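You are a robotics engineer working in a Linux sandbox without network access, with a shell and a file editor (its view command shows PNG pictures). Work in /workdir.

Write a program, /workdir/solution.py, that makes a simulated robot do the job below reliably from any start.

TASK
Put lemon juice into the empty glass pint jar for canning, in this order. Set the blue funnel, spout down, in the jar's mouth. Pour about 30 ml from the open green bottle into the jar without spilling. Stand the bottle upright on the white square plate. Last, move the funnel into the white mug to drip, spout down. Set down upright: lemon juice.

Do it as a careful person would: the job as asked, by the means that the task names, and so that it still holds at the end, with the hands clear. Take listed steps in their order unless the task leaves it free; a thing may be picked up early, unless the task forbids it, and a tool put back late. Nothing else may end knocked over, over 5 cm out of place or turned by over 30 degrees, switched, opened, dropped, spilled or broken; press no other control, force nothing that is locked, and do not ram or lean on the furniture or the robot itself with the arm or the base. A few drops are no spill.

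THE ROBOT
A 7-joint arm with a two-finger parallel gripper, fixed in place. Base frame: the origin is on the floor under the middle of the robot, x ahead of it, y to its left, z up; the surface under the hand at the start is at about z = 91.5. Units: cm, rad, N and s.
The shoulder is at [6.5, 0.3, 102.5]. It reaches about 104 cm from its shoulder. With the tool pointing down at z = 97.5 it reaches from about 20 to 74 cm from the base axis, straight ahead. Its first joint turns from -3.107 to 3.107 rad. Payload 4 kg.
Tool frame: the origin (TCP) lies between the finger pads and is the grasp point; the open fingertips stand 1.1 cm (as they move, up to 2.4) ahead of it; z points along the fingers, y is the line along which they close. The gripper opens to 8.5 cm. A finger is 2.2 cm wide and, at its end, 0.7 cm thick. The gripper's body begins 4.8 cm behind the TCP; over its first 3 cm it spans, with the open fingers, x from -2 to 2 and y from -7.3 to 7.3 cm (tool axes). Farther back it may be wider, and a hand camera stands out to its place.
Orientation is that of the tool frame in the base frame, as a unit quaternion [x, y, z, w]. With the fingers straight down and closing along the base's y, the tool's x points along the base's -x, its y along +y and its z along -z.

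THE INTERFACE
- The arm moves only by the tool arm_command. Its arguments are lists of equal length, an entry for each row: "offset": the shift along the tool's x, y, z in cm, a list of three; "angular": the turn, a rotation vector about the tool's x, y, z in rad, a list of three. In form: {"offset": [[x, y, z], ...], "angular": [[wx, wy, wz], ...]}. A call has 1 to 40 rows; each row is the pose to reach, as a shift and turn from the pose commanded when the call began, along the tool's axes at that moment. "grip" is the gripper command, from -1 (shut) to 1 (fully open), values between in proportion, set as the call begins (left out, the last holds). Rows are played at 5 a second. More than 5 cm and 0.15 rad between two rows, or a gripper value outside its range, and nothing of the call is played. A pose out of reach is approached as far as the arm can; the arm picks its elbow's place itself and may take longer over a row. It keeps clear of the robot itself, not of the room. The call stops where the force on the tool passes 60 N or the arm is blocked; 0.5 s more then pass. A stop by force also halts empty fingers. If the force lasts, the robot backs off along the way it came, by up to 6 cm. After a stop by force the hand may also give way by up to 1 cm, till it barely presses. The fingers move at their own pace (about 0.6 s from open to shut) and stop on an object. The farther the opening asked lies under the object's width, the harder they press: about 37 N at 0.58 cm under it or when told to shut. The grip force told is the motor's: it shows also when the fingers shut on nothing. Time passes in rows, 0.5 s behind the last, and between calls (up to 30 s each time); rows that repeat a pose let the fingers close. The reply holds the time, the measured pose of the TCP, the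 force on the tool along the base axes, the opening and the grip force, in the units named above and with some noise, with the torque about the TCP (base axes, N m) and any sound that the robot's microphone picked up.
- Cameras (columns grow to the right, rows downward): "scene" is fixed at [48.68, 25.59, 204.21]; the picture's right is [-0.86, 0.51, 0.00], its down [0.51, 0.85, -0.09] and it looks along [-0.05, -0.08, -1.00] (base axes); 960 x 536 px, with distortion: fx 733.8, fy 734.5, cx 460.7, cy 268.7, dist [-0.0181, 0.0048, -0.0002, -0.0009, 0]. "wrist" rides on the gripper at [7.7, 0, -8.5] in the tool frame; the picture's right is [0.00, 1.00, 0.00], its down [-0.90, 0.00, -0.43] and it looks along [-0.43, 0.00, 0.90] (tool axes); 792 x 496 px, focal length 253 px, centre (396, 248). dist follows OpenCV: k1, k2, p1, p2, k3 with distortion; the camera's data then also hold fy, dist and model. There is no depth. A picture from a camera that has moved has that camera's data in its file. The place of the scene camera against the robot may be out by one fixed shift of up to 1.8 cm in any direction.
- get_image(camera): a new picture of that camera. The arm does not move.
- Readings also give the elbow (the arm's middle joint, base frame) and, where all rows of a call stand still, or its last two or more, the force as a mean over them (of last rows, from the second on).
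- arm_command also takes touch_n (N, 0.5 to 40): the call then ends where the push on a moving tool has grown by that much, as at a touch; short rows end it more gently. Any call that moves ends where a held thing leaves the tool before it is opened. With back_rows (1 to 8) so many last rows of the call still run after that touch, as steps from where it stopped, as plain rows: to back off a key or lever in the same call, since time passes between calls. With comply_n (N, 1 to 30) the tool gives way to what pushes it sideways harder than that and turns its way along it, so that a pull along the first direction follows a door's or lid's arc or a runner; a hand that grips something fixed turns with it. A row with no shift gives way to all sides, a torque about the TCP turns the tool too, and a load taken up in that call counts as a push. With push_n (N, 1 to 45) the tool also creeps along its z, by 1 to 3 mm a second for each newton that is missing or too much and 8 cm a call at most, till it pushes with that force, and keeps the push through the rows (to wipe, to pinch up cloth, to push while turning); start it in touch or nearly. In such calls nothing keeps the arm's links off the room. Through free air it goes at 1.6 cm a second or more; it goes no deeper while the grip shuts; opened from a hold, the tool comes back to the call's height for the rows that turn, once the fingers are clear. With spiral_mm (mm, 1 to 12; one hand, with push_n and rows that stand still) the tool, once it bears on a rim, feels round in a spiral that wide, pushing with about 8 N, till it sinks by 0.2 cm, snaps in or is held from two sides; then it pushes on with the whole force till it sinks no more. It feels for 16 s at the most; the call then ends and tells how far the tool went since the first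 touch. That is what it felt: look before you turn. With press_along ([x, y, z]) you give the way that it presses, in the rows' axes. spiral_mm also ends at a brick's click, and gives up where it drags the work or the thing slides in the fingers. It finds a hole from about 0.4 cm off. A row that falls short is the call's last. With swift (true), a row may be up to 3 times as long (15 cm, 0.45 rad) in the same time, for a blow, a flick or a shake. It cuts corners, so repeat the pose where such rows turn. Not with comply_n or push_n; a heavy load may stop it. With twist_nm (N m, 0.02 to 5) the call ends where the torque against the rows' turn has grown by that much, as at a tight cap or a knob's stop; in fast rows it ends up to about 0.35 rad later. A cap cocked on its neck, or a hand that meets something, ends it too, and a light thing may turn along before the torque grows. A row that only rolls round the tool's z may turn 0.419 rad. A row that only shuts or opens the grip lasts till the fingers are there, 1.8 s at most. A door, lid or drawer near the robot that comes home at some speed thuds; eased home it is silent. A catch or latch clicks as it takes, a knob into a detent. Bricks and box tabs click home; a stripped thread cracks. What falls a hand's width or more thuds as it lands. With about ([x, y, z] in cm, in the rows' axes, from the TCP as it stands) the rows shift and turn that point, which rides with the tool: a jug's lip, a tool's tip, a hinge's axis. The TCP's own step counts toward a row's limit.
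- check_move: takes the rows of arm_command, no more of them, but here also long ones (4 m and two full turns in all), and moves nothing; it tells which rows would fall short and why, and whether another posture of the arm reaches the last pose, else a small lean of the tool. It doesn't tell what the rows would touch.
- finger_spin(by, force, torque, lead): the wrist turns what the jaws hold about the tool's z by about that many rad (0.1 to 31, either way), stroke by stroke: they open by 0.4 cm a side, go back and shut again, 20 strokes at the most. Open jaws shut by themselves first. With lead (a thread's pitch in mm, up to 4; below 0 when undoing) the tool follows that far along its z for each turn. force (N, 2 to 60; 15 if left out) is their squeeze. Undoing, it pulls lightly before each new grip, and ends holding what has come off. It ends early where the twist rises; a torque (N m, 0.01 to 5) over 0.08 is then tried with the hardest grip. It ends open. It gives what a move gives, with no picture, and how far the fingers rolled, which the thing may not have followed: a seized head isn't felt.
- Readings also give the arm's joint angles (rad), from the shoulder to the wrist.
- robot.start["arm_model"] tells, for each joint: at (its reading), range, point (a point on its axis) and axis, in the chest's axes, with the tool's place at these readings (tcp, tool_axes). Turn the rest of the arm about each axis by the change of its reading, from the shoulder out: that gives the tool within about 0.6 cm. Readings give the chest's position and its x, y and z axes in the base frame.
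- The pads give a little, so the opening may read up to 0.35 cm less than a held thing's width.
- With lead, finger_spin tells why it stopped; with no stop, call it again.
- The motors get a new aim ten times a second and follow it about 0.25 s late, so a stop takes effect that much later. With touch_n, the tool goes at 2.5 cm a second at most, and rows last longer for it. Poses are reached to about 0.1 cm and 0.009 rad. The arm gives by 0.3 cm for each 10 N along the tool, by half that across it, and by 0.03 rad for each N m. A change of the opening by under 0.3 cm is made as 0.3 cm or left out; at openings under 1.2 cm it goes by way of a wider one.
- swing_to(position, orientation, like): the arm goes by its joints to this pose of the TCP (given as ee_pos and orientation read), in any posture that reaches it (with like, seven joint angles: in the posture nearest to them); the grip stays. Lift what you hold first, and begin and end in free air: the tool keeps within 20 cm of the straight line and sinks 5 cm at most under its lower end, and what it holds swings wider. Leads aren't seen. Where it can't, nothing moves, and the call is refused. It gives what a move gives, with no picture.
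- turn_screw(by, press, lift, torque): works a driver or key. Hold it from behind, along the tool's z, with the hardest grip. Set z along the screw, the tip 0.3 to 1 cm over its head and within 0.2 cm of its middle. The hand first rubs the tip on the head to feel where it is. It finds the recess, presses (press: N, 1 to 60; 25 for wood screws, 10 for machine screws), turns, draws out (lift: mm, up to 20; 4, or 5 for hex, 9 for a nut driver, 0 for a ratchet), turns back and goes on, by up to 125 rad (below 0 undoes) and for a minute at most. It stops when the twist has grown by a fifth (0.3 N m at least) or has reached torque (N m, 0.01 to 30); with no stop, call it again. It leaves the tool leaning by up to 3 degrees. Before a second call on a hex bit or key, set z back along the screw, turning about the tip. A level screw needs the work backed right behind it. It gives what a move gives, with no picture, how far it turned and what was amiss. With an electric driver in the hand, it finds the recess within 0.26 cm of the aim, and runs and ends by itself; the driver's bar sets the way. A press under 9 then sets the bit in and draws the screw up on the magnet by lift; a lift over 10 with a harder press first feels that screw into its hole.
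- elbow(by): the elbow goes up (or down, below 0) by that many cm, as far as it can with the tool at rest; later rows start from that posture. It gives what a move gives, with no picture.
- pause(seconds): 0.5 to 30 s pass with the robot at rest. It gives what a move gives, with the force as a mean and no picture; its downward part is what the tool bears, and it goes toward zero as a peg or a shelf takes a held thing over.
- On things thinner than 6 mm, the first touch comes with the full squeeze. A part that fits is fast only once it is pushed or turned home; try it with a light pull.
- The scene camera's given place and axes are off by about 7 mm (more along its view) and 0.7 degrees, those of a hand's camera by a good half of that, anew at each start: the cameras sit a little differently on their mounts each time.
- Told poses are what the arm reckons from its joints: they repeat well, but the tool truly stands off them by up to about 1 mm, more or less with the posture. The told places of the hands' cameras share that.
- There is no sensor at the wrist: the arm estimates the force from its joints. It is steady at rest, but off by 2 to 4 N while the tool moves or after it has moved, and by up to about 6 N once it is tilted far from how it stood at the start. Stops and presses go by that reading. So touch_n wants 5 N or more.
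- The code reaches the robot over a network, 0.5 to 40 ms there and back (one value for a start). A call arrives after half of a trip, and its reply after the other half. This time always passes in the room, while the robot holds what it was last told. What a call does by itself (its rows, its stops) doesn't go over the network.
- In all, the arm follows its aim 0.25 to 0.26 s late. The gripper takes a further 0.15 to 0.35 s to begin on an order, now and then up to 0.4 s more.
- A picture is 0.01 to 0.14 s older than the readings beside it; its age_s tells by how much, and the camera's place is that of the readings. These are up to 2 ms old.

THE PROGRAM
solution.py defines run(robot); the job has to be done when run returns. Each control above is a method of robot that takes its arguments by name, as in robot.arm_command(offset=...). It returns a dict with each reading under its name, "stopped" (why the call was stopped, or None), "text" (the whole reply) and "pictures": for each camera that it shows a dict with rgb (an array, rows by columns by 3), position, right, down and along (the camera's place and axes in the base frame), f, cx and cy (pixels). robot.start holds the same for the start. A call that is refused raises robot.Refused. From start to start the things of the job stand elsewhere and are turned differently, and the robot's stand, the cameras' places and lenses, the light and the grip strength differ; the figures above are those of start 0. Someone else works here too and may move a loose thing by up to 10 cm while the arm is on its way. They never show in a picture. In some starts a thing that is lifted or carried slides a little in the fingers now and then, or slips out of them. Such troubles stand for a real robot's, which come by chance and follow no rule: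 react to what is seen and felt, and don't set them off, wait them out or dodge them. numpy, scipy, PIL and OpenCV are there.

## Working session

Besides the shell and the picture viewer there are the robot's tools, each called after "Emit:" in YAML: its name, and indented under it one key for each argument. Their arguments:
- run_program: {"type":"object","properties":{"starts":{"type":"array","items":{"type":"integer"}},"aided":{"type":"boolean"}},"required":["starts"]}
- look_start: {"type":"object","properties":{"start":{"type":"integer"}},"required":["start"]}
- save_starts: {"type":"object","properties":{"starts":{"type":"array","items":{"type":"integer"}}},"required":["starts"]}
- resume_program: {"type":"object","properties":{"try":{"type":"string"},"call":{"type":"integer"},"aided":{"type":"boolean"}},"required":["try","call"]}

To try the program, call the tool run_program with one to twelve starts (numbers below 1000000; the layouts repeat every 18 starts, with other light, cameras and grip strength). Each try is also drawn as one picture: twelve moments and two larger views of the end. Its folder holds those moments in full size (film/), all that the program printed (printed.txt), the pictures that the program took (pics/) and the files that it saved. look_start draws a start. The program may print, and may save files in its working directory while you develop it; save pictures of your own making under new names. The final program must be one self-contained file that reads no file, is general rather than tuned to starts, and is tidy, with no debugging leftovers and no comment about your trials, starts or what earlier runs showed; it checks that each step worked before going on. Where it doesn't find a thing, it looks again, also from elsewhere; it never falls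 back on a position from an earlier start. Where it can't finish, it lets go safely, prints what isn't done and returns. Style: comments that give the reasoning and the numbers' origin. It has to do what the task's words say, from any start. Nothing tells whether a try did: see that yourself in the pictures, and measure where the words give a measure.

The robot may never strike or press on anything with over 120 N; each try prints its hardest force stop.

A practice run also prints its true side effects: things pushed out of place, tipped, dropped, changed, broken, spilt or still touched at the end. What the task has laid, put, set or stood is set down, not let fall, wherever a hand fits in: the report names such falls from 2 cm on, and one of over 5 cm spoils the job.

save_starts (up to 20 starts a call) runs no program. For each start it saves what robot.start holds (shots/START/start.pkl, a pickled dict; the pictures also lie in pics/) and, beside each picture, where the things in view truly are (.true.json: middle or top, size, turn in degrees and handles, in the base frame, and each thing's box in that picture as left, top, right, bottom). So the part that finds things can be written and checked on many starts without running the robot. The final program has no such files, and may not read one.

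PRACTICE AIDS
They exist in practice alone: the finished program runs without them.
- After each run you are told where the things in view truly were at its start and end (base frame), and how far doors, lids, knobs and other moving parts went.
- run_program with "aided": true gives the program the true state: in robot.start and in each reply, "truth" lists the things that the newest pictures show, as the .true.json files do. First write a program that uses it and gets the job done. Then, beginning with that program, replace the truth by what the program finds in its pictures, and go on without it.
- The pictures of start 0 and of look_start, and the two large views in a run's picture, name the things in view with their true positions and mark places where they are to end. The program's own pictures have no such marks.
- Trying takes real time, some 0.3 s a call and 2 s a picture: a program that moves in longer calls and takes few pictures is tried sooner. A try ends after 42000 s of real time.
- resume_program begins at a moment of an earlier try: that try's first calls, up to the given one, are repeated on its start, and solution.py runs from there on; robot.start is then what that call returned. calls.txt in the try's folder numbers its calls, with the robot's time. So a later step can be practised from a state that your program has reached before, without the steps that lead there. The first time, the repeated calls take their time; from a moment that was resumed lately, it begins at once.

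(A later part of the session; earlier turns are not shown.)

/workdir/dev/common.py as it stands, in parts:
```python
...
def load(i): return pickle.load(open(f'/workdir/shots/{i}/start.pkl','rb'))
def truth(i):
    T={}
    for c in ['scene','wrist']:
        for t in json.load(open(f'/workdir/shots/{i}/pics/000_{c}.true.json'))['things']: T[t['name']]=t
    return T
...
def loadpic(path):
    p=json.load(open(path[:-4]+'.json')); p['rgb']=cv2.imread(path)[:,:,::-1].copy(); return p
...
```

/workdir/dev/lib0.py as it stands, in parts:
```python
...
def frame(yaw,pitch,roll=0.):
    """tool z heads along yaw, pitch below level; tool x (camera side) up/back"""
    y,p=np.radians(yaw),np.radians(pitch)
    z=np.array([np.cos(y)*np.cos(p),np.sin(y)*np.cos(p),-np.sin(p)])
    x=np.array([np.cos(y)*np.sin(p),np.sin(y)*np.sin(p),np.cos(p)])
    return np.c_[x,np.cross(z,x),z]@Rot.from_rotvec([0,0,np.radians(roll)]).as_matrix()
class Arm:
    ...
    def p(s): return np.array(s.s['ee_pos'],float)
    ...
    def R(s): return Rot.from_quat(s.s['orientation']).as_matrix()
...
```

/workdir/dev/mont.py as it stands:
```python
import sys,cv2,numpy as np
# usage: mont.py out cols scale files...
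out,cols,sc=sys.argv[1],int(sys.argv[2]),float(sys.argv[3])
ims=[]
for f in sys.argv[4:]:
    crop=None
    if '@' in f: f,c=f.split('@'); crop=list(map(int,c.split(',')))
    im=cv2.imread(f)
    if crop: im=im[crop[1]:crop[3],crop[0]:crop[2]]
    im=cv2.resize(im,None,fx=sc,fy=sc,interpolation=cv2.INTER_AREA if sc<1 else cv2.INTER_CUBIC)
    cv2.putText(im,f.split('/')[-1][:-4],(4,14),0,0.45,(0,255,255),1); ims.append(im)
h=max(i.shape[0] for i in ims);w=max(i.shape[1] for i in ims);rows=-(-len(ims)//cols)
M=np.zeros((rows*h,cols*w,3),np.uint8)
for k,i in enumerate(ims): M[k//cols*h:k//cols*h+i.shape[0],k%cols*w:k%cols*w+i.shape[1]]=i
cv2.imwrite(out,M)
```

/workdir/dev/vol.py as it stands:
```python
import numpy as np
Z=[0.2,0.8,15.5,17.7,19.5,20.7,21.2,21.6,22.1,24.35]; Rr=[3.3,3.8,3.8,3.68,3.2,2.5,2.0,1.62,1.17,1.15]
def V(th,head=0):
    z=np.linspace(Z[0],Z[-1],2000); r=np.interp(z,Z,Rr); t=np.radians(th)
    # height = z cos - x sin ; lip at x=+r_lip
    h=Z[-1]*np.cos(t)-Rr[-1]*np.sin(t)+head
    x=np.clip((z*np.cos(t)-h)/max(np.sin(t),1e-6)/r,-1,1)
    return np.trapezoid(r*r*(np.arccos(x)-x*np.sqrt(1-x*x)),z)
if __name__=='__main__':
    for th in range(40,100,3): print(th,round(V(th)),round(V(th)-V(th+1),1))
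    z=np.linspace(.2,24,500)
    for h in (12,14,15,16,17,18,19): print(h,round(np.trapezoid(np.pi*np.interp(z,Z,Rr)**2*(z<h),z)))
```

View /tmp/m.png

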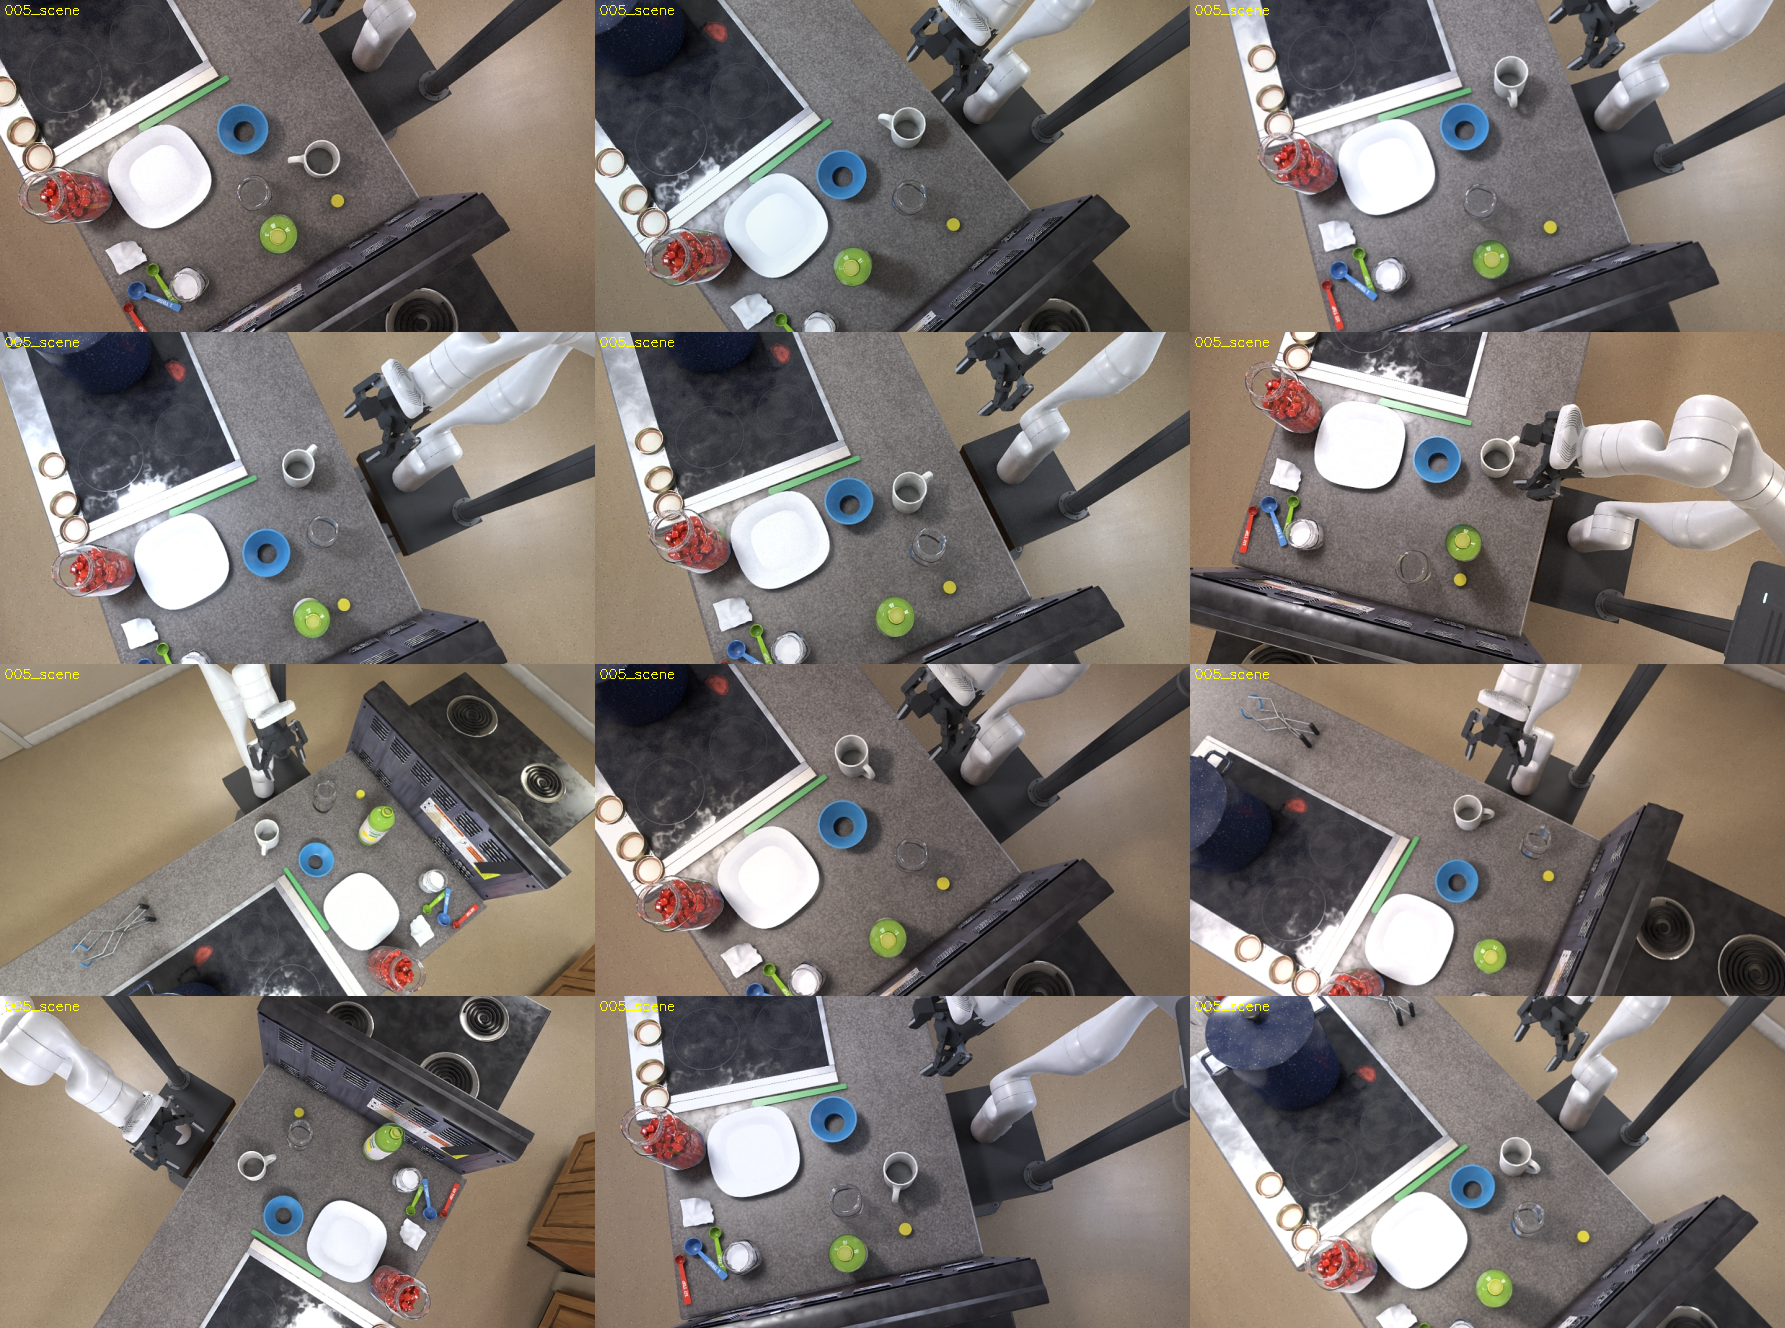

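```bash
cd /workdir/dev; ls ../runs/003_start14/pics/*.png ../runs/008_start14/pics/*wrist.png | sed 's/.*runs.//' | tr '\n' ' '; cat lev1.py flow0.py; grep -n . ../runs/008_start14/printed.txt | cut -c1-250 | tail -12
```

```text
003_start14/pics/000_scene.png 003_start14/pics/000_wrist.png 003_start14/pics/003_wrist.png 003_start14/pics/006_wrist.png 003_start14/pics/008_wrist.png 003_start14/pics/009_scene.png 003_start14/pics/011_wrist.png 003_start14/pics/012_scene.png 003_start14/pics/015_wrist.png 003_start14/pics/017_wrist.png 003_start14/pics/018_scene.png 003_start14/pics/021_wrist.png 003_start14/pics/022_scene.png 003_start14/pics/025_wrist.png 003_start14/pics/028_wrist.png 003_start14/pics/029_scene.png 003_start14/pics/031_wrist.png 003_start14/pics/035_wrist.png 003_start14/pics/036_scene.png 003_start14/pics/040_wrist.png 003_start14/pics/041_scene.png 003_start14/pics/045_wrist.png 003_start14/pics/046_scene.png 008_start14/pics/000_wrist.png 008_start14/pics/036_wrist.png 008_start14/pics/040_wrist.png 008_start14/pics/042_wrist.png 008_start14/pics/044_wrist.png 008_start14/pics/046_wrist.png 008_start14/pics/049_wrist.png 008_start14/pics/051_wrist.png 008_start14/pics/055_wrist.png 008_start14/pics/059_wrist.png 008_start14/pics/062_wrist.png 008_start14/pics/064_wrist.png 008_start14/pics/066_wrist.png 008_start14/pics/068_wrist.png 008_start14/pics/070_wrist.png 008_start14/pics/074_wrist.png from common import *
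import sys,glob
D=sys.argv[1]+'/pics/'
h0=None
for n in sys.argv[2:]:
    p=loadpic(D+n+'_wrist.png'); g=p['rgb'][:,385:405,1].astype(float).mean(1)+p['rgb'][:,385:405,0].astype(float).mean(1)
    d=g[2:]-g[:-2]; k=190+np.argmax(d[190:300]); w=np.clip(d[k-3:k+4],0,None); v=(w*np.arange(k-3,k+4)).sum()/w.sum()+1
    r=ray(p,[[395,v]])[0]; h=r[2]/np.hypot(*r[:2])*10.45; h0=h0 or h; print(n,round(v,2),round(h,3),'ml',round((h0-h)*44.2,1))
import numpy as np
from vol import V
from scipy.interpolate import RegularGridInterpolator
from scipy.optimize import least_squares
TH=np.arange(60,92,.5); H=np.linspace(0,2.5,26); VV=np.array([[V(t,h) for h in H] for t in TH])
def head(th,v):
    if th<=60: return 0
    i=(th-60)*2; k=int(i); row=VV[k]*(1-i+k)+VV[k+1]*(i-k); return np.interp(v,row,H)
def dip(v,th,hold,up,down,x):
    # up: seconds for last 8 deg; down: deg/s
    T=[0,up,up+hold,up+hold+12/down]; A=[th-8,th,th,th-12]; dt=.05; v0=v
    for t in np.arange(0,T[-1],dt): v-=dt*x[0]*head(np.interp(t,T,A)+x[2],v)**x[1]
    return v
runs=[[(73.46,8.9,.8,24,1),(74.46,8.9,.8,24,2.6),(75.23,8.9,.8,25,9.7),(75.95,8.9,.8,25,25),(77.11,8.9,.8,25,47),(78.22,8.9,.8,26,67),(80.14,8.9,.8,26,113),(83.18,8.9,.8,27,198)],
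[(76.6,7.6,.8,10,27.5),(77.11,7.6,.8,10,44.3)],[(75.13,9.6,2.4,5,9.8),(75.95,9.6,2.4,5,24.1),(76.84,9.6,2.4,5,30)]]
def res(x,pr=False):
    o=[]
    for r in runs:
        v=x[3]
        for th,hold,up,dn,ml in r:
            v=dip(v,th,hold,up,dn,x); o.append(x[3]-v-ml)
            if pr: print(th,ml,round(x[3]-v,1),end=' | ')
    return np.r_[o,x[2]*2]
r=least_squares(res,[30,2,0,775],diff_step=1e-3,x_scale=[5,.2,.3,5]); print(r.x); res(r.x,1)
14:sw 24.6 [56.28, 10.69, 115.97] [0.1, 1.4, 2.4] None [-0.22, -0.06, 0.09] 8.5 0.0 [-1.171, 1.019, -1.426, 1.766, -0.648, 0.735, 1.808]
15:at 33.6 [60.99, 23.78, 106.81] [-0.5, 1.1, 2.3] [-0.31, 1.09, 2.29] [-0.11, -0.21, -0.07] 8.5 0.1 [-0.827, 1.272, -1.421, 1.815, -0.648, 0.307, 2.004]
16:grip 35.5 [60.97, 23.72, 106.86] [-1.3, 0.1, 2.6] [-0.71, 0.79, 2.67] [-0.13, -0.12, -0.13] 6.98 34.5 [-0.827, 1.274, -1.422, 1.815, -0.648, 0.307, 2.002]
17:    lemon juice bottle {'centre': [61.0, 23.9, 103.7], 'yaw': 33.0, 'tilt': 0, 'foot_top_z': [91.5, 115.9]}
18:lift 40.6 [61.07, 23.9, 111.79] [-1.0, 1.9, -6.8] [-1.01, 1.89, -6.83] [0.0, -0.11, -0.34] 6.98 34.2 [-0.833, 1.145, -1.431, 1.777, -0.71, 0.368, 1.937]
19:    lemon juice bottle {'centre': [61.1, 24.0, 108.6], 'yaw': 33.0, 'tilt': 0, 'foot_top_z': [96.4, 120.8]}
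20:near 46.8 [52.6, 12.14, 111.0] [-0.4, 1.6, -8.0] [-0.37, 1.62, -8.03] [0.21, -0.31, -0.06] 6.98 34.2 [-1.011, 1.136, -1.307, 1.588, -0.471, 1.101, 1.806]
21:    lemon juice bottle {'centre': [52.6, 12.3, 107.8], 'yaw': 53.0, 'tilt': 0, 'foot_top_z': [95.6, 120.1]}
22:[(0, [53.8, 12.3, 110.8]), (10, [53.5, 12.3, 110.4]), (20, [53.2, 12.3, 110.1]), (30, [52.7, 12.3, 110.1]), (40, [52.0, 12.3, 110.4]), (50, [51.1, 12.3, 110.8]), (60, [50.0, 12.3, 111.3]), (70, [50.5, 12.3, 111.3]), (80, [50.7, 12.3, 111.6])]
23:6.98 33.9
24:75 74.96
25:77.5 77.88
```

```bash
cd /workdir/dev; R=../runs; python mont.py /tmp/m.png 2 1 $R/003_start14/pics/011_wrist.png $R/003_start14/pics/015_wrist.png $R/008_start14/pics/036_wrist.png $R/008_start14/pics/074_wrist.png $R/003_start14/pics/028_wrist.png $R/008_start14/pics/064_wrist.png
```

```text
(no output)
```

View /tmp/m.png

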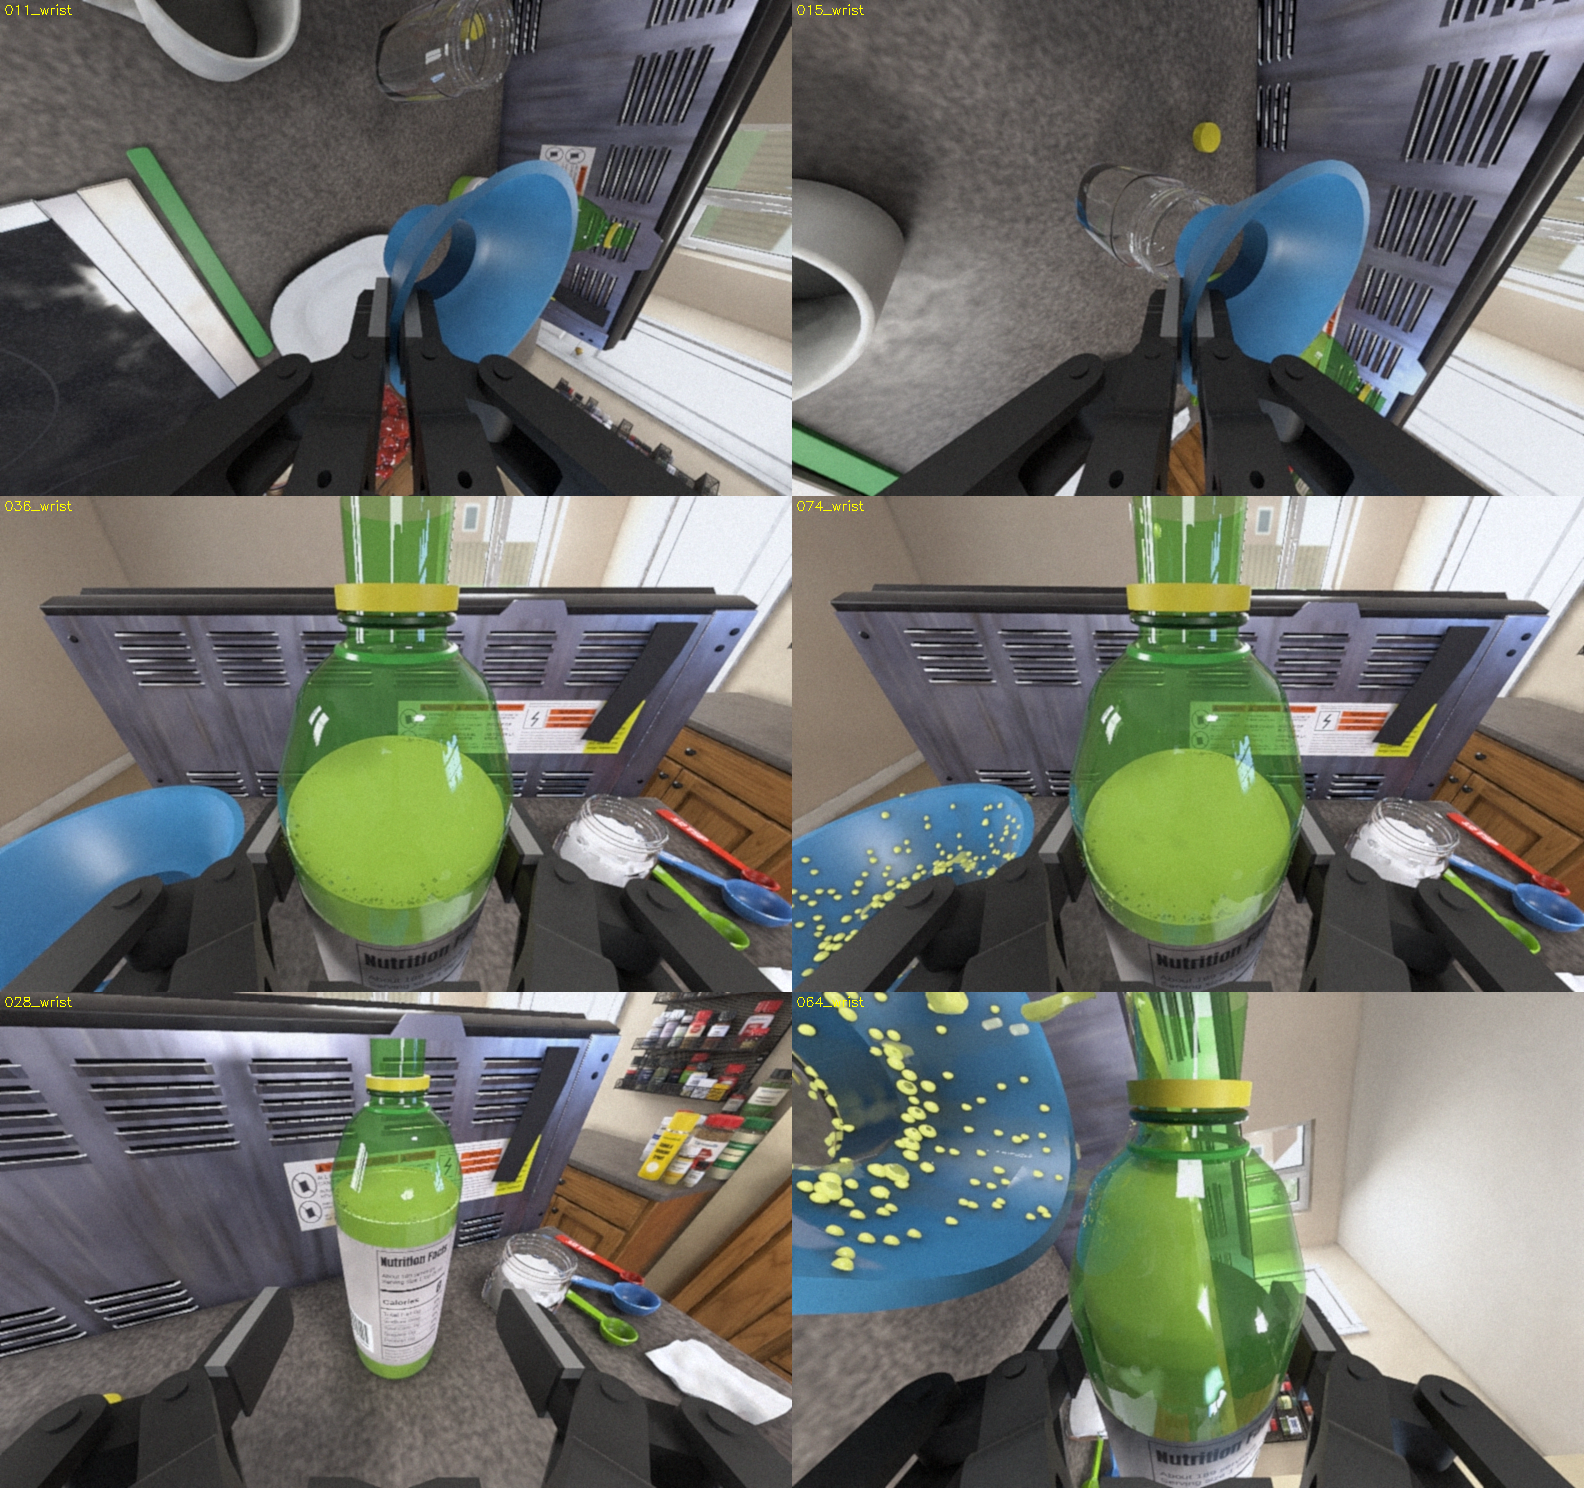

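```bash
mkdir -p /workdir/dev/src; cd /workdir/dev/src
cat > a_head.py <<'E'
"""Funnel into the pint jar, 30 ml of lemon juice through it, bottle onto the plate, funnel into the mug.

The scene camera says roughly where things stand. The wrist camera, calibrated on the funnel, gives the
last millimetres, the pose of whatever is held, and the juice level. Every path is first rehearsed on a
model of the arm among the things found. Units are cm, N, s and ml; angles are in degrees unless noted.
"""
from collections import namedtuple

import cv2
import numpy as np
from scipy.ndimage import map_coordinates
from scipy.optimize import brentq, least_squares
from scipy.spatial.transform import Rotation

UP = np.array([0.0, 0.0, 1.0])
COUNTER = 91.5                  # height of the work surface, from the robot's description

# Sizes of the things, measured in calibrated wrist pictures. Heights count from each thing's foot.
FUNNEL_R, FUNNEL_H, SPOUT_R = 5.93, 5.75, 2.75
FUNNEL_WALL = 32.0              # slope of the cone against its axis
JAR_LIP_R, JAR_H = 3.1, 12.8
MUG_R, MUG_H = 3.9, 9.5
RIM_IN_JAR, RIM_IN_MUG = 16.4, 12.35    # height of the funnel's rim once its cone rests on the vessel
PLATE_R, PLATE_H, PLATE_FLOOR = 11.2, 2.2, 0.6
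BOTTLE_R, BOTTLE_H, MOUTH_R = 3.9, 24.35, 1.2
COLLAR_R, COLLAR_Z, COLLAR_H = 1.55, 22.68, 0.55    # the yellow ring on the bottle's neck
BOTTLE_Z = np.array([0.2, 0.8, 15.5, 17.7, 19.5, 20.7, 21.2, 21.6, 22.1, BOTTLE_H])
BOTTLE_INSIDE = np.array([3.3, 3.8, 3.8, 3.68, 3.2, 2.5, 2.0, 1.62, 1.17, 1.15])
BOTTLE_OUTSIDE = np.array([3.9, 3.9, 3.9, 3.78, 3.3, 2.6, 2.1, 1.75, 1.55, 1.25])
STOVE_H = 28.0                  # the stove's back, which walls in the counter on the left


class Trouble(Exception):
    """A step did not go as planned; the text says how."""


# ---------------------------------------------------------------------------------------------- geometry

class Pose(namedtuple("Pose", "p R")):
    """A place and the three axes (columns of R) of a frame. a @ b puts b, given in a, into a's parent."""

    def __matmul__(self, other):
        return Pose(self.p + self.R @ other.p, self.R @ other.R)

    def inverse(self):
        return Pose(-self.R.T @ self.p, self.R.T)

    def carry(self, points):
        return points @ self.R.T + self.p

    def shifted(self, by):
        return Pose(self.p + by, self.R)

    def backed(self, by):
        return Pose(self.p - by * self.R[:, 2], self.R)

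    def at_height(self, z):
        return Pose(np.r_[self.p[:2], z], self.R)


def unit(v):
    return v / np.linalg.norm(v)


def turn(axis, degrees):
    return Rotation.from_rotvec(np.radians(degrees) * np.asarray(axis, float)).as_matrix()


def heading(degrees):
    return turn(UP, degrees)[:, 0]


def lean(axis):
    """Degrees between an axis and the vertical."""
    return np.degrees(np.arccos(np.clip(axis[2], -1, 1)))


def apart(a, b):
    return np.hypot(a[0] - b[0], a[1] - b[1])


def upright(xy, height, yaw=0.0):
    return Pose(np.array([xy[0], xy[1], COUNTER + height]), turn(UP, yaw))


def along(point, axis):
    """The pose of a round thing with this axis, turned as little as possible from upright."""
    side = np.cross(UP, axis)
    return Pose(np.asarray(point, float), turn(side / (np.linalg.norm(side) + 1e-12), lean(unit(axis))))


def tool_axes(yaw, pitch):
    """Fingers heading along yaw and pitched below level, with the camera on top."""
    return turn(UP, yaw) @ turn([0, 1, 0], pitch) @ np.array([[0.0, 0, 1], [0, -1, 0], [1, 0, 0]])


def circle(radius, z=0.0, count=120):
    t = np.linspace(0, 2 * np.pi, count, endpoint=False)
    return np.c_[radius * np.cos(t), radius * np.sin(t), np.full(count, z)]


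def between(a, b, step=3.0, swing=6.0):
    """Evenly spaced poses from a (left out) to b, at most step cm and swing degrees apart."""
    w = Rotation.from_matrix(a.R.T @ b.R).as_rotvec()
    count = int(max(1, np.ceil(np.linalg.norm(b.p - a.p) / step), np.ceil(np.degrees(np.linalg.norm(w)) / swing)))
    shares = np.arange(1, count + 1) / count
    turns = Rotation.from_rotvec(np.outer(shares, w)).as_matrix()
    return [Pose(a.p + s * (b.p - a.p), a.R @ t) for s, t in zip(shares, turns)]


def through(poses, **spacing):
    return [pose for a, b in zip(poses, poses[1:]) for pose in between(a, b, **spacing)]


E
cat > b_see.py <<'E'
# ---------------------------------------------------------------------------------------------- pictures

# How strongly a pixel has a colour, from its red, green and blue. Differences of channels change
# linearly across a blurred edge, so the middle of their step is the true edge.
TINTS = {
    "blue": lambda r, g, b: np.minimum(b - r, 1.8 * (g - r)),   # the navy pot and the stove lack the green
    "yellow": lambda r, g, b: np.minimum(r - b, 1.6 * r - 0.9 * g - 0.7 * b),
    "juice": lambda r, g, b: 0.6 * r + g - b,                   # juice is brighter than the empty green wall
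    "green": lambda r, g, b: np.minimum(g - b, 4 * (g - r)),
    "red": lambda r, g, b: r - 2 * g + b,
    "white": lambda r, g, b: np.minimum(np.minimum(r, g), b),
    "grey": lambda r, g, b: (r + g + b) / 3,
}


class View:
    """A picture and its camera. mount corrects the told camera: a shift and a turn (rad) in its own axes."""

    def __init__(self, picture, mount=np.zeros(6), tints=None):
        self.picture = picture
        self.tints = {} if tints is None else tints
        told = np.array([picture["right"], picture["down"], picture["along"]], float)
        self.place = np.asarray(picture["position"], float) + mount[:3] @ told
        self.axes = Rotation.from_rotvec(mount[3:]).as_matrix().T @ told
        self.focal = np.array([picture["f"], picture.get("fy") or picture["f"]], float)
        self.middle = np.array([picture["cx"], picture["cy"]], float)
        self.size = np.array(np.shape(picture["rgb"])[1::-1])

    def mounted(self, mount):
        return View(self.picture, mount, self.tints)

    def tint(self, name):
        if name not in self.tints:
            rgb = cv2.GaussianBlur(np.asarray(self.picture["rgb"], np.float32), (0, 0), 0.6)
            self.tints[name] = TINTS[name](*cv2.split(rgb))
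        return self.tints[name]

    def project(self, points):
        local = (points - self.place) @ self.axes.T
        xy = local[..., :2] / np.maximum(local[..., 2:], 0.5)
        if self.picture.get("dist") is not None:
            k1, k2, p1, p2, k3 = self.picture["dist"]
            x, y = xy[..., 0], xy[..., 1]
            r2 = np.minimum(x * x + y * y, 2.0)
            xy = xy * (1 + r2 * (k1 + r2 * (k2 + r2 * k3)))[..., None] + np.stack(
                [2 * p1 * x * y + p2 * (r2 + 2 * x * x), p1 * (r2 + 2 * y * y) + 2 * p2 * x * y], -1)
        return xy * self.focal + self.middle

    def shows(self, pixels):
        return np.all((pixels > 2) & (pixels < self.size - 3), axis=-1)

    def sample(self, name, points):
        """A tint at a two-dimensional array of points in space."""
        pixels = self.project(points).astype(np.float32)
        return cv2.remap(self.tint(name), pixels, None, cv2.INTER_LINEAR, borderMode=cv2.BORDER_REPLICATE)


class Chart:
    """A level grid onto which pictures are laid, so that a rim at a known height shows in its true size."""

    def __init__(self, middle, half, cell=0.2):
        self.cell = cell
        steps = np.arange(-half, half + cell / 2, cell)
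        self.xy = np.stack(np.meshgrid(middle[0] + steps, middle[1] + steps), -1)

    def points(self, height):
        return np.dstack([self.xy, np.full(self.xy.shape[:2], COUNTER + height)])

    def draw(self, view, name, height):
        return view.sample(name, self.points(height))

    def share(self, view, name, height):
        """A tint as a share of the pixel's brightness, which shade does not change."""
        return self.draw(view, name, height) / (self.draw(view, "grey", height) + 15)

    def ring(self, image, inner, outer, weight=np.ones_like):
        """The mean of the image over a ring round each cell, weighted by a function of the bearing."""
        reach = int(outer / self.cell) + 1
        y, x = np.mgrid[-reach:reach + 1, -reach:reach + 1] * self.cell
        r = np.hypot(x, y)
        band = np.clip((r - inner) / self.cell + 0.5, 0, 1) * np.clip((outer - r) / self.cell + 0.5, 0, 1)
        return cv2.filter2D(image.astype(np.float32), -1, (band * weight(np.arctan2(y, x)) / band.sum()))

    def roundness(self, image, inner, outer, noise):
        """How well the edges in a ring round each cell run along that ring, from -1 to 1."""
        gy, gx = np.gradient(image)
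        power = gx * gx + gy * gy + noise ** 2
        return (self.ring((gx * gx - gy * gy) / power, inner, outer, lambda t: np.cos(2 * t))
                + self.ring(2 * gx * gy / power, inner, outer, lambda t: np.sin(2 * t)))

    def distance(self, xy):
        return np.linalg.norm(self.xy - np.asarray(xy)[:2], axis=-1)

    def peak(self, score):
        best = np.unravel_index(np.argmax(score), score.shape)
        top = np.clip(score - 0.85 * score[best], 0, None) * (self.distance(self.xy[best]) < 1.5) + 1e-15
        return np.tensordot(top, self.xy) / top.sum(), float(score[best])


def ramp(value, low, high):
    return np.clip((value - low) / (high - low), 0, 1)


def whiteness(chart, view, height):
    """0 for the grey counter, which fills most of the work area, and 1 for china."""
    counter = np.median(WORK_AREA.draw(view, "white", 0)[::4, ::4][25:70, 20:70])
    return ramp(chart.draw(view, "white", height), counter + 20, counter + 0.55 * (255 - counter))


def funnel_score(chart, view, height):
    blue = ramp(chart.share(view, "blue", height), 0.25, 0.55)
    return chart.ring(blue, 4.2, FUNNEL_R - 0.2) - chart.ring(blue, FUNNEL_R + 0.2, FUNNEL_R + 1.2)


def bottle_score(chart, view, height):
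    """A yellow collar with green round it; the loose cap has the counter round it."""
    yellow = ramp(chart.share(view, "yellow", height), 0.4, 0.8)
    green = ramp(chart.share(view, "green", height), 0.2, 0.5)
    collar = chart.ring(yellow, 1.1, COLLAR_R + 0.1) - chart.ring(yellow, 1.9, 2.5)
    return np.clip(collar + 0.1, 0, 1) * ramp(chart.ring(green, 1.8, 3.2), 0.1, 0.5)


def mug_score(chart, view, height):
    """A white rim with the counter outside it and shade within; the salt jar is white in the middle."""
    white = whiteness(chart, view, height)
    return (chart.ring(white, MUG_R - 0.5, MUG_R - 0.05) - chart.ring(white, MUG_R + 0.3, MUG_R + 1.0)
            - 0.4 * chart.ring(white, -1, 2.0))


def plate_score(chart, view, height):
    white = whiteness(chart, view, height)
    return chart.ring(white, -1, PLATE_R) - chart.ring(white, PLATE_R + 0.8, PLATE_R + 2.3)


def jar_score(chart, view, height):
    """Clear glass shows only as fine rings. Rings round anything white or coloured are other things."""
    grey = chart.draw(view, "grey", height)
    filled = np.maximum.reduce([whiteness(chart, view, height)] + [
        ramp(chart.share(view, name, height), 0.3, 0.6) for name in ("blue", "green", "red")])
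    rings = chart.roundness(np.log(grey + 20), JAR_LIP_R - 0.35, JAR_LIP_R + 0.35, 0.05)
    return rings * (1 - ramp(chart.ring(filled, -1, MUG_R), 0.2, 0.45))


def berries_score(chart, view, height):
    return chart.ring(ramp(chart.share(view, "red", height), 0.4, 0.9), -1, 5.0)


WORK_AREA = Chart((57.0, 6.0), 40.0)    # all of the counter that the arm reaches with its hand pointing down
Kind = namedtuple("Kind", "score height least")     # least lies between the thing's score and clutter's
KINDS = {
    "funnel": Kind(funnel_score, FUNNEL_H, 0.35),
    "bottle": Kind(bottle_score, COLLAR_Z, 0.2),
    "mug": Kind(mug_score, MUG_H, 0.25),
    "plate": Kind(plate_score, PLATE_H, 0.5),
    "jar": Kind(jar_score, JAR_H, 0.2),
    "berries": Kind(berries_score, 9.0, 0.3),       # the tall jar of strawberries, only ever an obstacle
}


def spot(name, view, chart=WORK_AREA, height=None, avoid=()):
    """Where on the chart the named thing shows best, or None. avoid lists places known to be other things."""
    kind = KINDS[name]
    height = kind.height if height is None else height
    score = kind.score(chart, view, height) * view.shows(view.project(chart.points(height)))
    for xy in avoid:
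        score = score * (chart.distance(xy) > 5.0)
    xy, best = chart.peak(score)
    return xy if best >= kind.least else None


def stove_side(views):
    """The y of the stove's back: the upright plane on which the wrist pictures agree best."""
    x, z = np.meshgrid(np.arange(28, 72, 0.3), COUNTER + np.arange(3, 24, 0.3))
    places = np.arange(22, 50, 0.4)
    agreement = []
    for y in places:
        points = np.dstack([x, np.full_like(x, y), z])
        drawn = [np.log(view.sample("grey", points) + 20) for view in views]
        detail = [cv2.GaussianBlur(d, (0, 0), 1.5) - cv2.GaussianBlur(d, (0, 0), 6) for d in drawn]
        agreement.append(sum(np.corrcoef(a.ravel(), b.ravel())[0, 1] for a, b in zip(detail, detail[1:])))
    return float(places[np.nanargmax(agreement)])


# Outlines to fit, as circles round a thing's axis: the funnel from its rim, the collar from its middle.
Shape = namedtuple("Shape", "points tint step")     # step: the least fall of the tint that counts as an edge
FUNNEL_SHAPE = Shape(np.r_[circle(FUNNEL_R), circle(SPOUT_R, -FUNNEL_H, 60)], "blue", 18)
COLLAR_SHAPE = Shape(np.r_[circle(COLLAR_R, COLLAR_H / 2, 48), circle(COLLAR_R, -COLLAR_H / 2, 48)], "yellow", 18)
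MUG_SHAPE = Shape(circle(MUG_R), "white", 18)
Fit = namedtuple("Fit", "pose mount support")       # support: per view, the share of the outline that was met


def match_outline(view, shape, pose, reach, count=100):
    """Points of the shape's outline, their outward normals in the picture, and the edges found along these."""
    pixels = view.project(pose.carry(shape.points))
    a = cv2.convexHull(pixels.astype(np.float32), returnPoints=False).ravel()
    b = np.roll(a, -1)
    # Long sides of the hull bridge hollows between two circles and are no edges of the thing.
    real = np.linalg.norm(shape.points[a] - shape.points[b], axis=1) < 1.0
    a, b = a[real], b[real]
    sides = pixels[b] - pixels[a]
    lengths = np.linalg.norm(sides, axis=1) + 1e-9
    marks = (np.arange(count) + 0.5) / count * lengths.sum()
    k = np.searchsorted(np.cumsum(lengths), marks)
    share = (1 - (np.cumsum(lengths)[k] - marks) / lengths[k])[:, None]
    points = shape.points[a[k]] * (1 - share) + shape.points[b[k]] * share
    normals = np.c_[sides[k, 1], -sides[k, 0]] / lengths[k, None]
    start = view.project(pose.carry(points))
    offsets = np.arange(-reach - 1.5, reach + 1.6, 0.25)
    probes = start[:, None] + normals[:, None] * offsets[None, :, None]
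    values = map_coordinates(view.tint(shape.tint), [probes[..., 1], probes[..., 0]], order=1, mode="nearest")
    fall, offsets = values[:, :-12] - values[:, 12:], offsets[6:-6]
    best = fall.max(1, keepdims=True)
    weights = np.clip(fall - 0.6 * best, 0, None) * (abs(offsets - offsets[fall.argmax(1), None]) < 3) + 1e-12
    edges = start + normals * (weights @ offsets / weights.sum(1))[:, None]
    good = (best[:, 0] > shape.step) & view.shows(edges)
    return points[good], normals[good], edges[good]


def fit_outline(views, shape, guess, leeway, reaches=(12, 6, 3, 3), mount=None):
    """Move a shape until its outline lies on the edges in all views.

    leeway is how far the guess may be off: sideways and in height (cm), and in lean (degrees).
    Given a mount to start from, the camera's mount is fitted too, within the accuracy it is told to have.
    """
    scale = np.array([leeway[0], leeway[0], leeway[1], np.radians(leeway[2]), np.radians(leeway[2])])
    x = np.zeros(5)
    if mount is not None:
        scale, x = np.r_[scale, [0.3] * 3, [0.006] * 3], np.r_[x, mount]

    def unpack(x):
        pose = Pose(guess.p + x[:3], guess.R @ Rotation.from_rotvec([x[3], x[4], 0]).as_matrix())
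        return pose, views if mount is None else [view.mounted(x[5:]) for view in views]

    def misses(x, matches):
        pose, cameras = unpack(x)
        return [np.sum((view.project(pose.carry(points)) - edges) * normals, axis=1)
                for view, (points, normals, edges) in zip(cameras, matches)]

    def cost(x, matches, spread):
        # Cauchy's loss: edges of whatever hides part of the thing count for little.
        miss = np.concatenate(misses(x, matches))
        return np.r_[np.sign(miss) * spread * np.sqrt(np.log1p((miss / spread) ** 2)), x / scale]

    for reach in reaches:
        pose, cameras = unpack(x)
        matches = [match_outline(view, shape, pose, reach) for view in cameras]
        x = least_squares(cost, x, x_scale=scale, args=(matches, reach / 5), max_nfev=30).x
    return Fit(unpack(x)[0], x[5:], np.array([np.sum(abs(m) < 1.2) / 100 for m in misses(x, matches)]))


E
cd ..; cat > t_spot.py <<'E'
import common as C, sys, time
exec(open('src/a_head.py').read()); exec(open('src/b_see.py').read())
N={'funnel':'canning funnel','bottle':'lemon juice bottle','jar':'pint jar'}
def tr(i):
    T=C.truth(i); o={k:np.array(T[v]['centre'][:2]) for k,v in N.items() if v in T}
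    for k,t in T.items():
        if 'mug' in k: o['mug']=np.array(t['centre'][:2])-1.9*heading(t['yaw'])[:2]
        if 'plate' in k: o['plate']=np.array(t['centre'][:2])
        if 'gallon' in k: o['berries']=np.array(t['centre'][:2])
    return o
if __name__=='__main__':
  for n in sys.argv[1:]:
    print(n)
    for i in range(18 if n=='000_scene' else 12):
        v=View(C.load(i)['pictures']['scene'] if n=='000_scene' else C.loadpic(f'../runs/009_start{i}/pics/{n}.png')); T=tr(i); s=f'{i:2d} '
        for k,kind in KINDS.items():
            if k not in T: continue
            sc=kind.score(WORK_AREA,v,kind.height)*v.shows(v.project(WORK_AREA.points(kind.height))); near=WORK_AREA.distance(T[k])<(6 if k in('plate','berries') else 4)
            xy,b=WORK_AREA.peak(sc*near); xo,o=WORK_AREA.peak(sc*(WORK_AREA.distance(T[k])>(12 if k in('plate','berries') else 6)))
            s+=f'{k[:3]} {b:.2f}/{o:.2f} e{apart(xy,T[k]):.1f} | '
        print(s)
E
python t_spot.py 005_scene 007_wrist
```

```text
005_scene
 0 fun 0.99/0.13 e0.5 | bot 0.22/0.05 e0.4 | mug 0.42/0.21 e0.2 | pla 0.70/0.32 e0.5 | jar 0.37/0.78 e0.3 | 
 1 fun 0.99/0.11 e1.8 | bot 0.10/0.05 e1.5 | mug 0.57/0.18 e1.9 | pla 0.73/0.34 e1.9 | jar 0.38/0.50 e2.5 | 
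 2 fun 1.00/0.15 e1.6 | bot 0.10/0.05 e1.3 | mug 0.67/0.30 e1.6 | pla 0.73/0.36 e1.4 | jar 0.43/0.41 e0.5 | 
 3 fun 1.00/0.11 e1.2 | bot 0.11/0.06 e1.2 | mug 0.64/0.19 e1.2 | pla 0.73/0.39 e1.4 | jar 0.45/0.62 e1.5 | 
 4 fun 1.00/0.17 e1.5 | bot 0.11/0.05 e1.7 | mug 0.64/0.25 e1.5 | pla 0.77/0.33 e1.5 | jar 0.34/0.57 e3.0 | 
 5 fun 0.95/0.14 e0.8 | bot 0.20/0.05 e0.6 | mug 0.62/0.19 e0.5 | pla 0.67/0.32 e1.4 | jar 0.45/0.68 e1.5 | 
 6 fun 0.99/0.16 e1.1 | bot 0.10/0.07 e1.0 | mug 0.54/0.29 e0.5 | pla 0.88/0.39 e1.1 | jar 0.27/0.25 e1.3 | 
 7 fun 0.98/0.13 e1.9 | bot 0.20/0.04 e1.7 | mug 0.73/0.15 e2.2 | pla 0.73/0.35 e2.0 | jar 0.41/0.60 e2.8 | 
 8 fun 1.00/0.11 e0.3 | bot 0.21/0.03 e0.4 | mug 0.57/0.21 e0.4 | pla 0.72/0.36 e0.4 | jar 0.30/0.43 e3.0 | 
 9 fun 1.00/0.14 e1.0 | bot 0.13/0.12 e0.6 | mug 0.60/0.25 e0.8 | pla 0.86/0.26 e0.9 | jar 0.44/0.60 e1.9 | 
10 fun 0.97/0.15 e0.9 | bot 0.11/0.05 e0.7 | mug 0.59/0.18 e0.7 | pla 0.67/0.33 e0.6 | jar 0.46/0.75 e0.6 | 
11 fun 0.98/0.12 e1.7 | bot 0.14/0.03 e1.2 | mug 0.60/0.24 e1.8 | pla 0.75/0.42 e1.4 | jar 0.37/0.38 e0.5 | 
007_wrist
 0 fun 0.89/0.15 e0.8 | bot 0.24/0.10 e1.0 | mug 0.73/0.30 e0.4 | pla 0.91/0.39 e0.9 | jar 0.29/0.71 e1.3 | 
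 1 fun 0.66/0.13 e1.1 | bot 0.16/0.10 e3.7 | mug 0.46/0.30 e0.3 | pla 0.90/0.26 e1.5 | jar 0.31/0.46 e1.8 | 
 2 fun 0.80/0.14 e0.5 | bot 0.16/0.10 e0.5 | mug 0.67/0.30 e0.5 | pla 0.89/0.34 e0.7 | jar 0.32/0.46 e0.5 | 
 3 fun 0.90/0.15 e0.6 | bot 0.12/0.10 e3.0 | mug 0.66/0.29 e0.5 | pla 0.94/0.28 e1.1 | jar 0.34/0.47 e1.5 | 
 4 fun 0.79/0.13 e0.4 | bot 0.15/0.10 e0.4 | mug 0.47/0.30 e0.2 | pla 0.91/0.23 e0.3 | jar 0.29/0.43 e0.8 | 
 5 fun 0.72/0.14 e0.1 | bot 0.25/0.05 e0.1 | mug 0.62/0.30 e0.1 | pla 0.84/0.25 e0.4 | jar 0.26/0.60 e1.4 | 
 6 fun 0.73/0.13 e0.5 | bot 0.24/0.09 e0.4 | mug 0.66/0.31 e0.5 | pla 0.89/0.42 e0.8 | jar 0.40/0.53 e1.4 | 
 7 fun 0.77/0.14 e0.5 | bot 0.19/0.10 e0.6 | mug 0.54/0.30 e0.6 | pla 0.85/0.25 e0.9 | jar 0.34/0.45 e1.5 | 
 8 fun 0.84/0.16 e0.6 | bot 0.18/0.10 e1.7 | mug 0.48/0.30 e1.0 | pla 0.85/0.24 e0.7 | jar 0.43/0.46 e0.4 | 
 9 fun 0.83/0.15 e1.1 | bot 0.10/0.10 e3.4 | mug 0.40/0.29 e0.8 | pla 0.89/0.21 e1.2 | jar 0.28/0.63 e0.4 | 
10 fun 0.76/0.15 e0.4 | bot 0.21/0.13 e0.1 | mug 0.58/0.30 e0.3 | pla 0.87/0.35 e0.5 | jar 0.24/0.71 e1.7 | 
11 fun 0.75/0.12 e0.5 | bot 0.25/0.10 e2.2 | mug 0.70/0.31 e0.4 | pla 0.92/0.35 e0.7 | jar 0.26/0.55 e1.0 | 
```

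```bash
cd /workdir/dev; cat > /tmp/t.py <<'E'
import sys; sys.path.insert(0,'/workdir/dev')
from t_spot import *
rows=[]
for i in [0,1,4,6,9]:
    T=tr(i); row=[]
    for n in ['005_scene','007_wrist']:
        v=View(C.loadpic(f'../runs/009_start{i}/pics/{n}.png'))
        for k in ['bottle','jar']:
            ch=Chart(T[k],7,.07); px=v.project(ch.points(KINDS[k].height)).astype(np.float32); row.append(cv2.remap(v.picture['rgb'],px,None,cv2.INTER_CUBIC)[...,::-1])
        sc=jar_score(WORK_AREA,v,JAR_H); xo,o=WORK_AREA.peak(sc*(WORK_AREA.distance(T['jar'])>6)*v.shows(v.project(WORK_AREA.points(JAR_H))))
        ch=Chart(xo,7,.07); px=v.project(ch.points(JAR_H)).astype(np.float32); row.append(cv2.remap(v.picture['rgb'],px,None,cv2.INTER_CUBIC)[...,::-1])
        if n[-1]=='e':
            xy,_=WORK_AREA.peak(bottle_score(WORK_AREA,v,COLLAR_Z)*(WORK_AREA.distance(T['bottle'])<4))
            for r in (0.3,1.35,2.6): u=v.project(circle(r,COUNTER+COLLAR_Z)+np.r_[xy,0]).round().astype(int); print(np.median(v.picture['rgb'][u[:,1],u[:,0]],0),end='')
            print()
    rows.append(np.hstack(row))
cv2.imwrite('/tmp/m.png',np.vstack(rows))
E
python /tmp/t.py
```

```text
[187. 185.  97.][174. 168.  67.][136. 164.  69.]
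[172. 185. 100.][168.5 181.   90. ][123. 160.  70.]
[189. 197. 110.][170.  177.5  76. ][132. 170.  72.]
[134. 162.  68.][138. 166.  64.][141. 176.  84.]
[184. 189. 103.][174. 176.  72.][134.5 163.   75. ]
```

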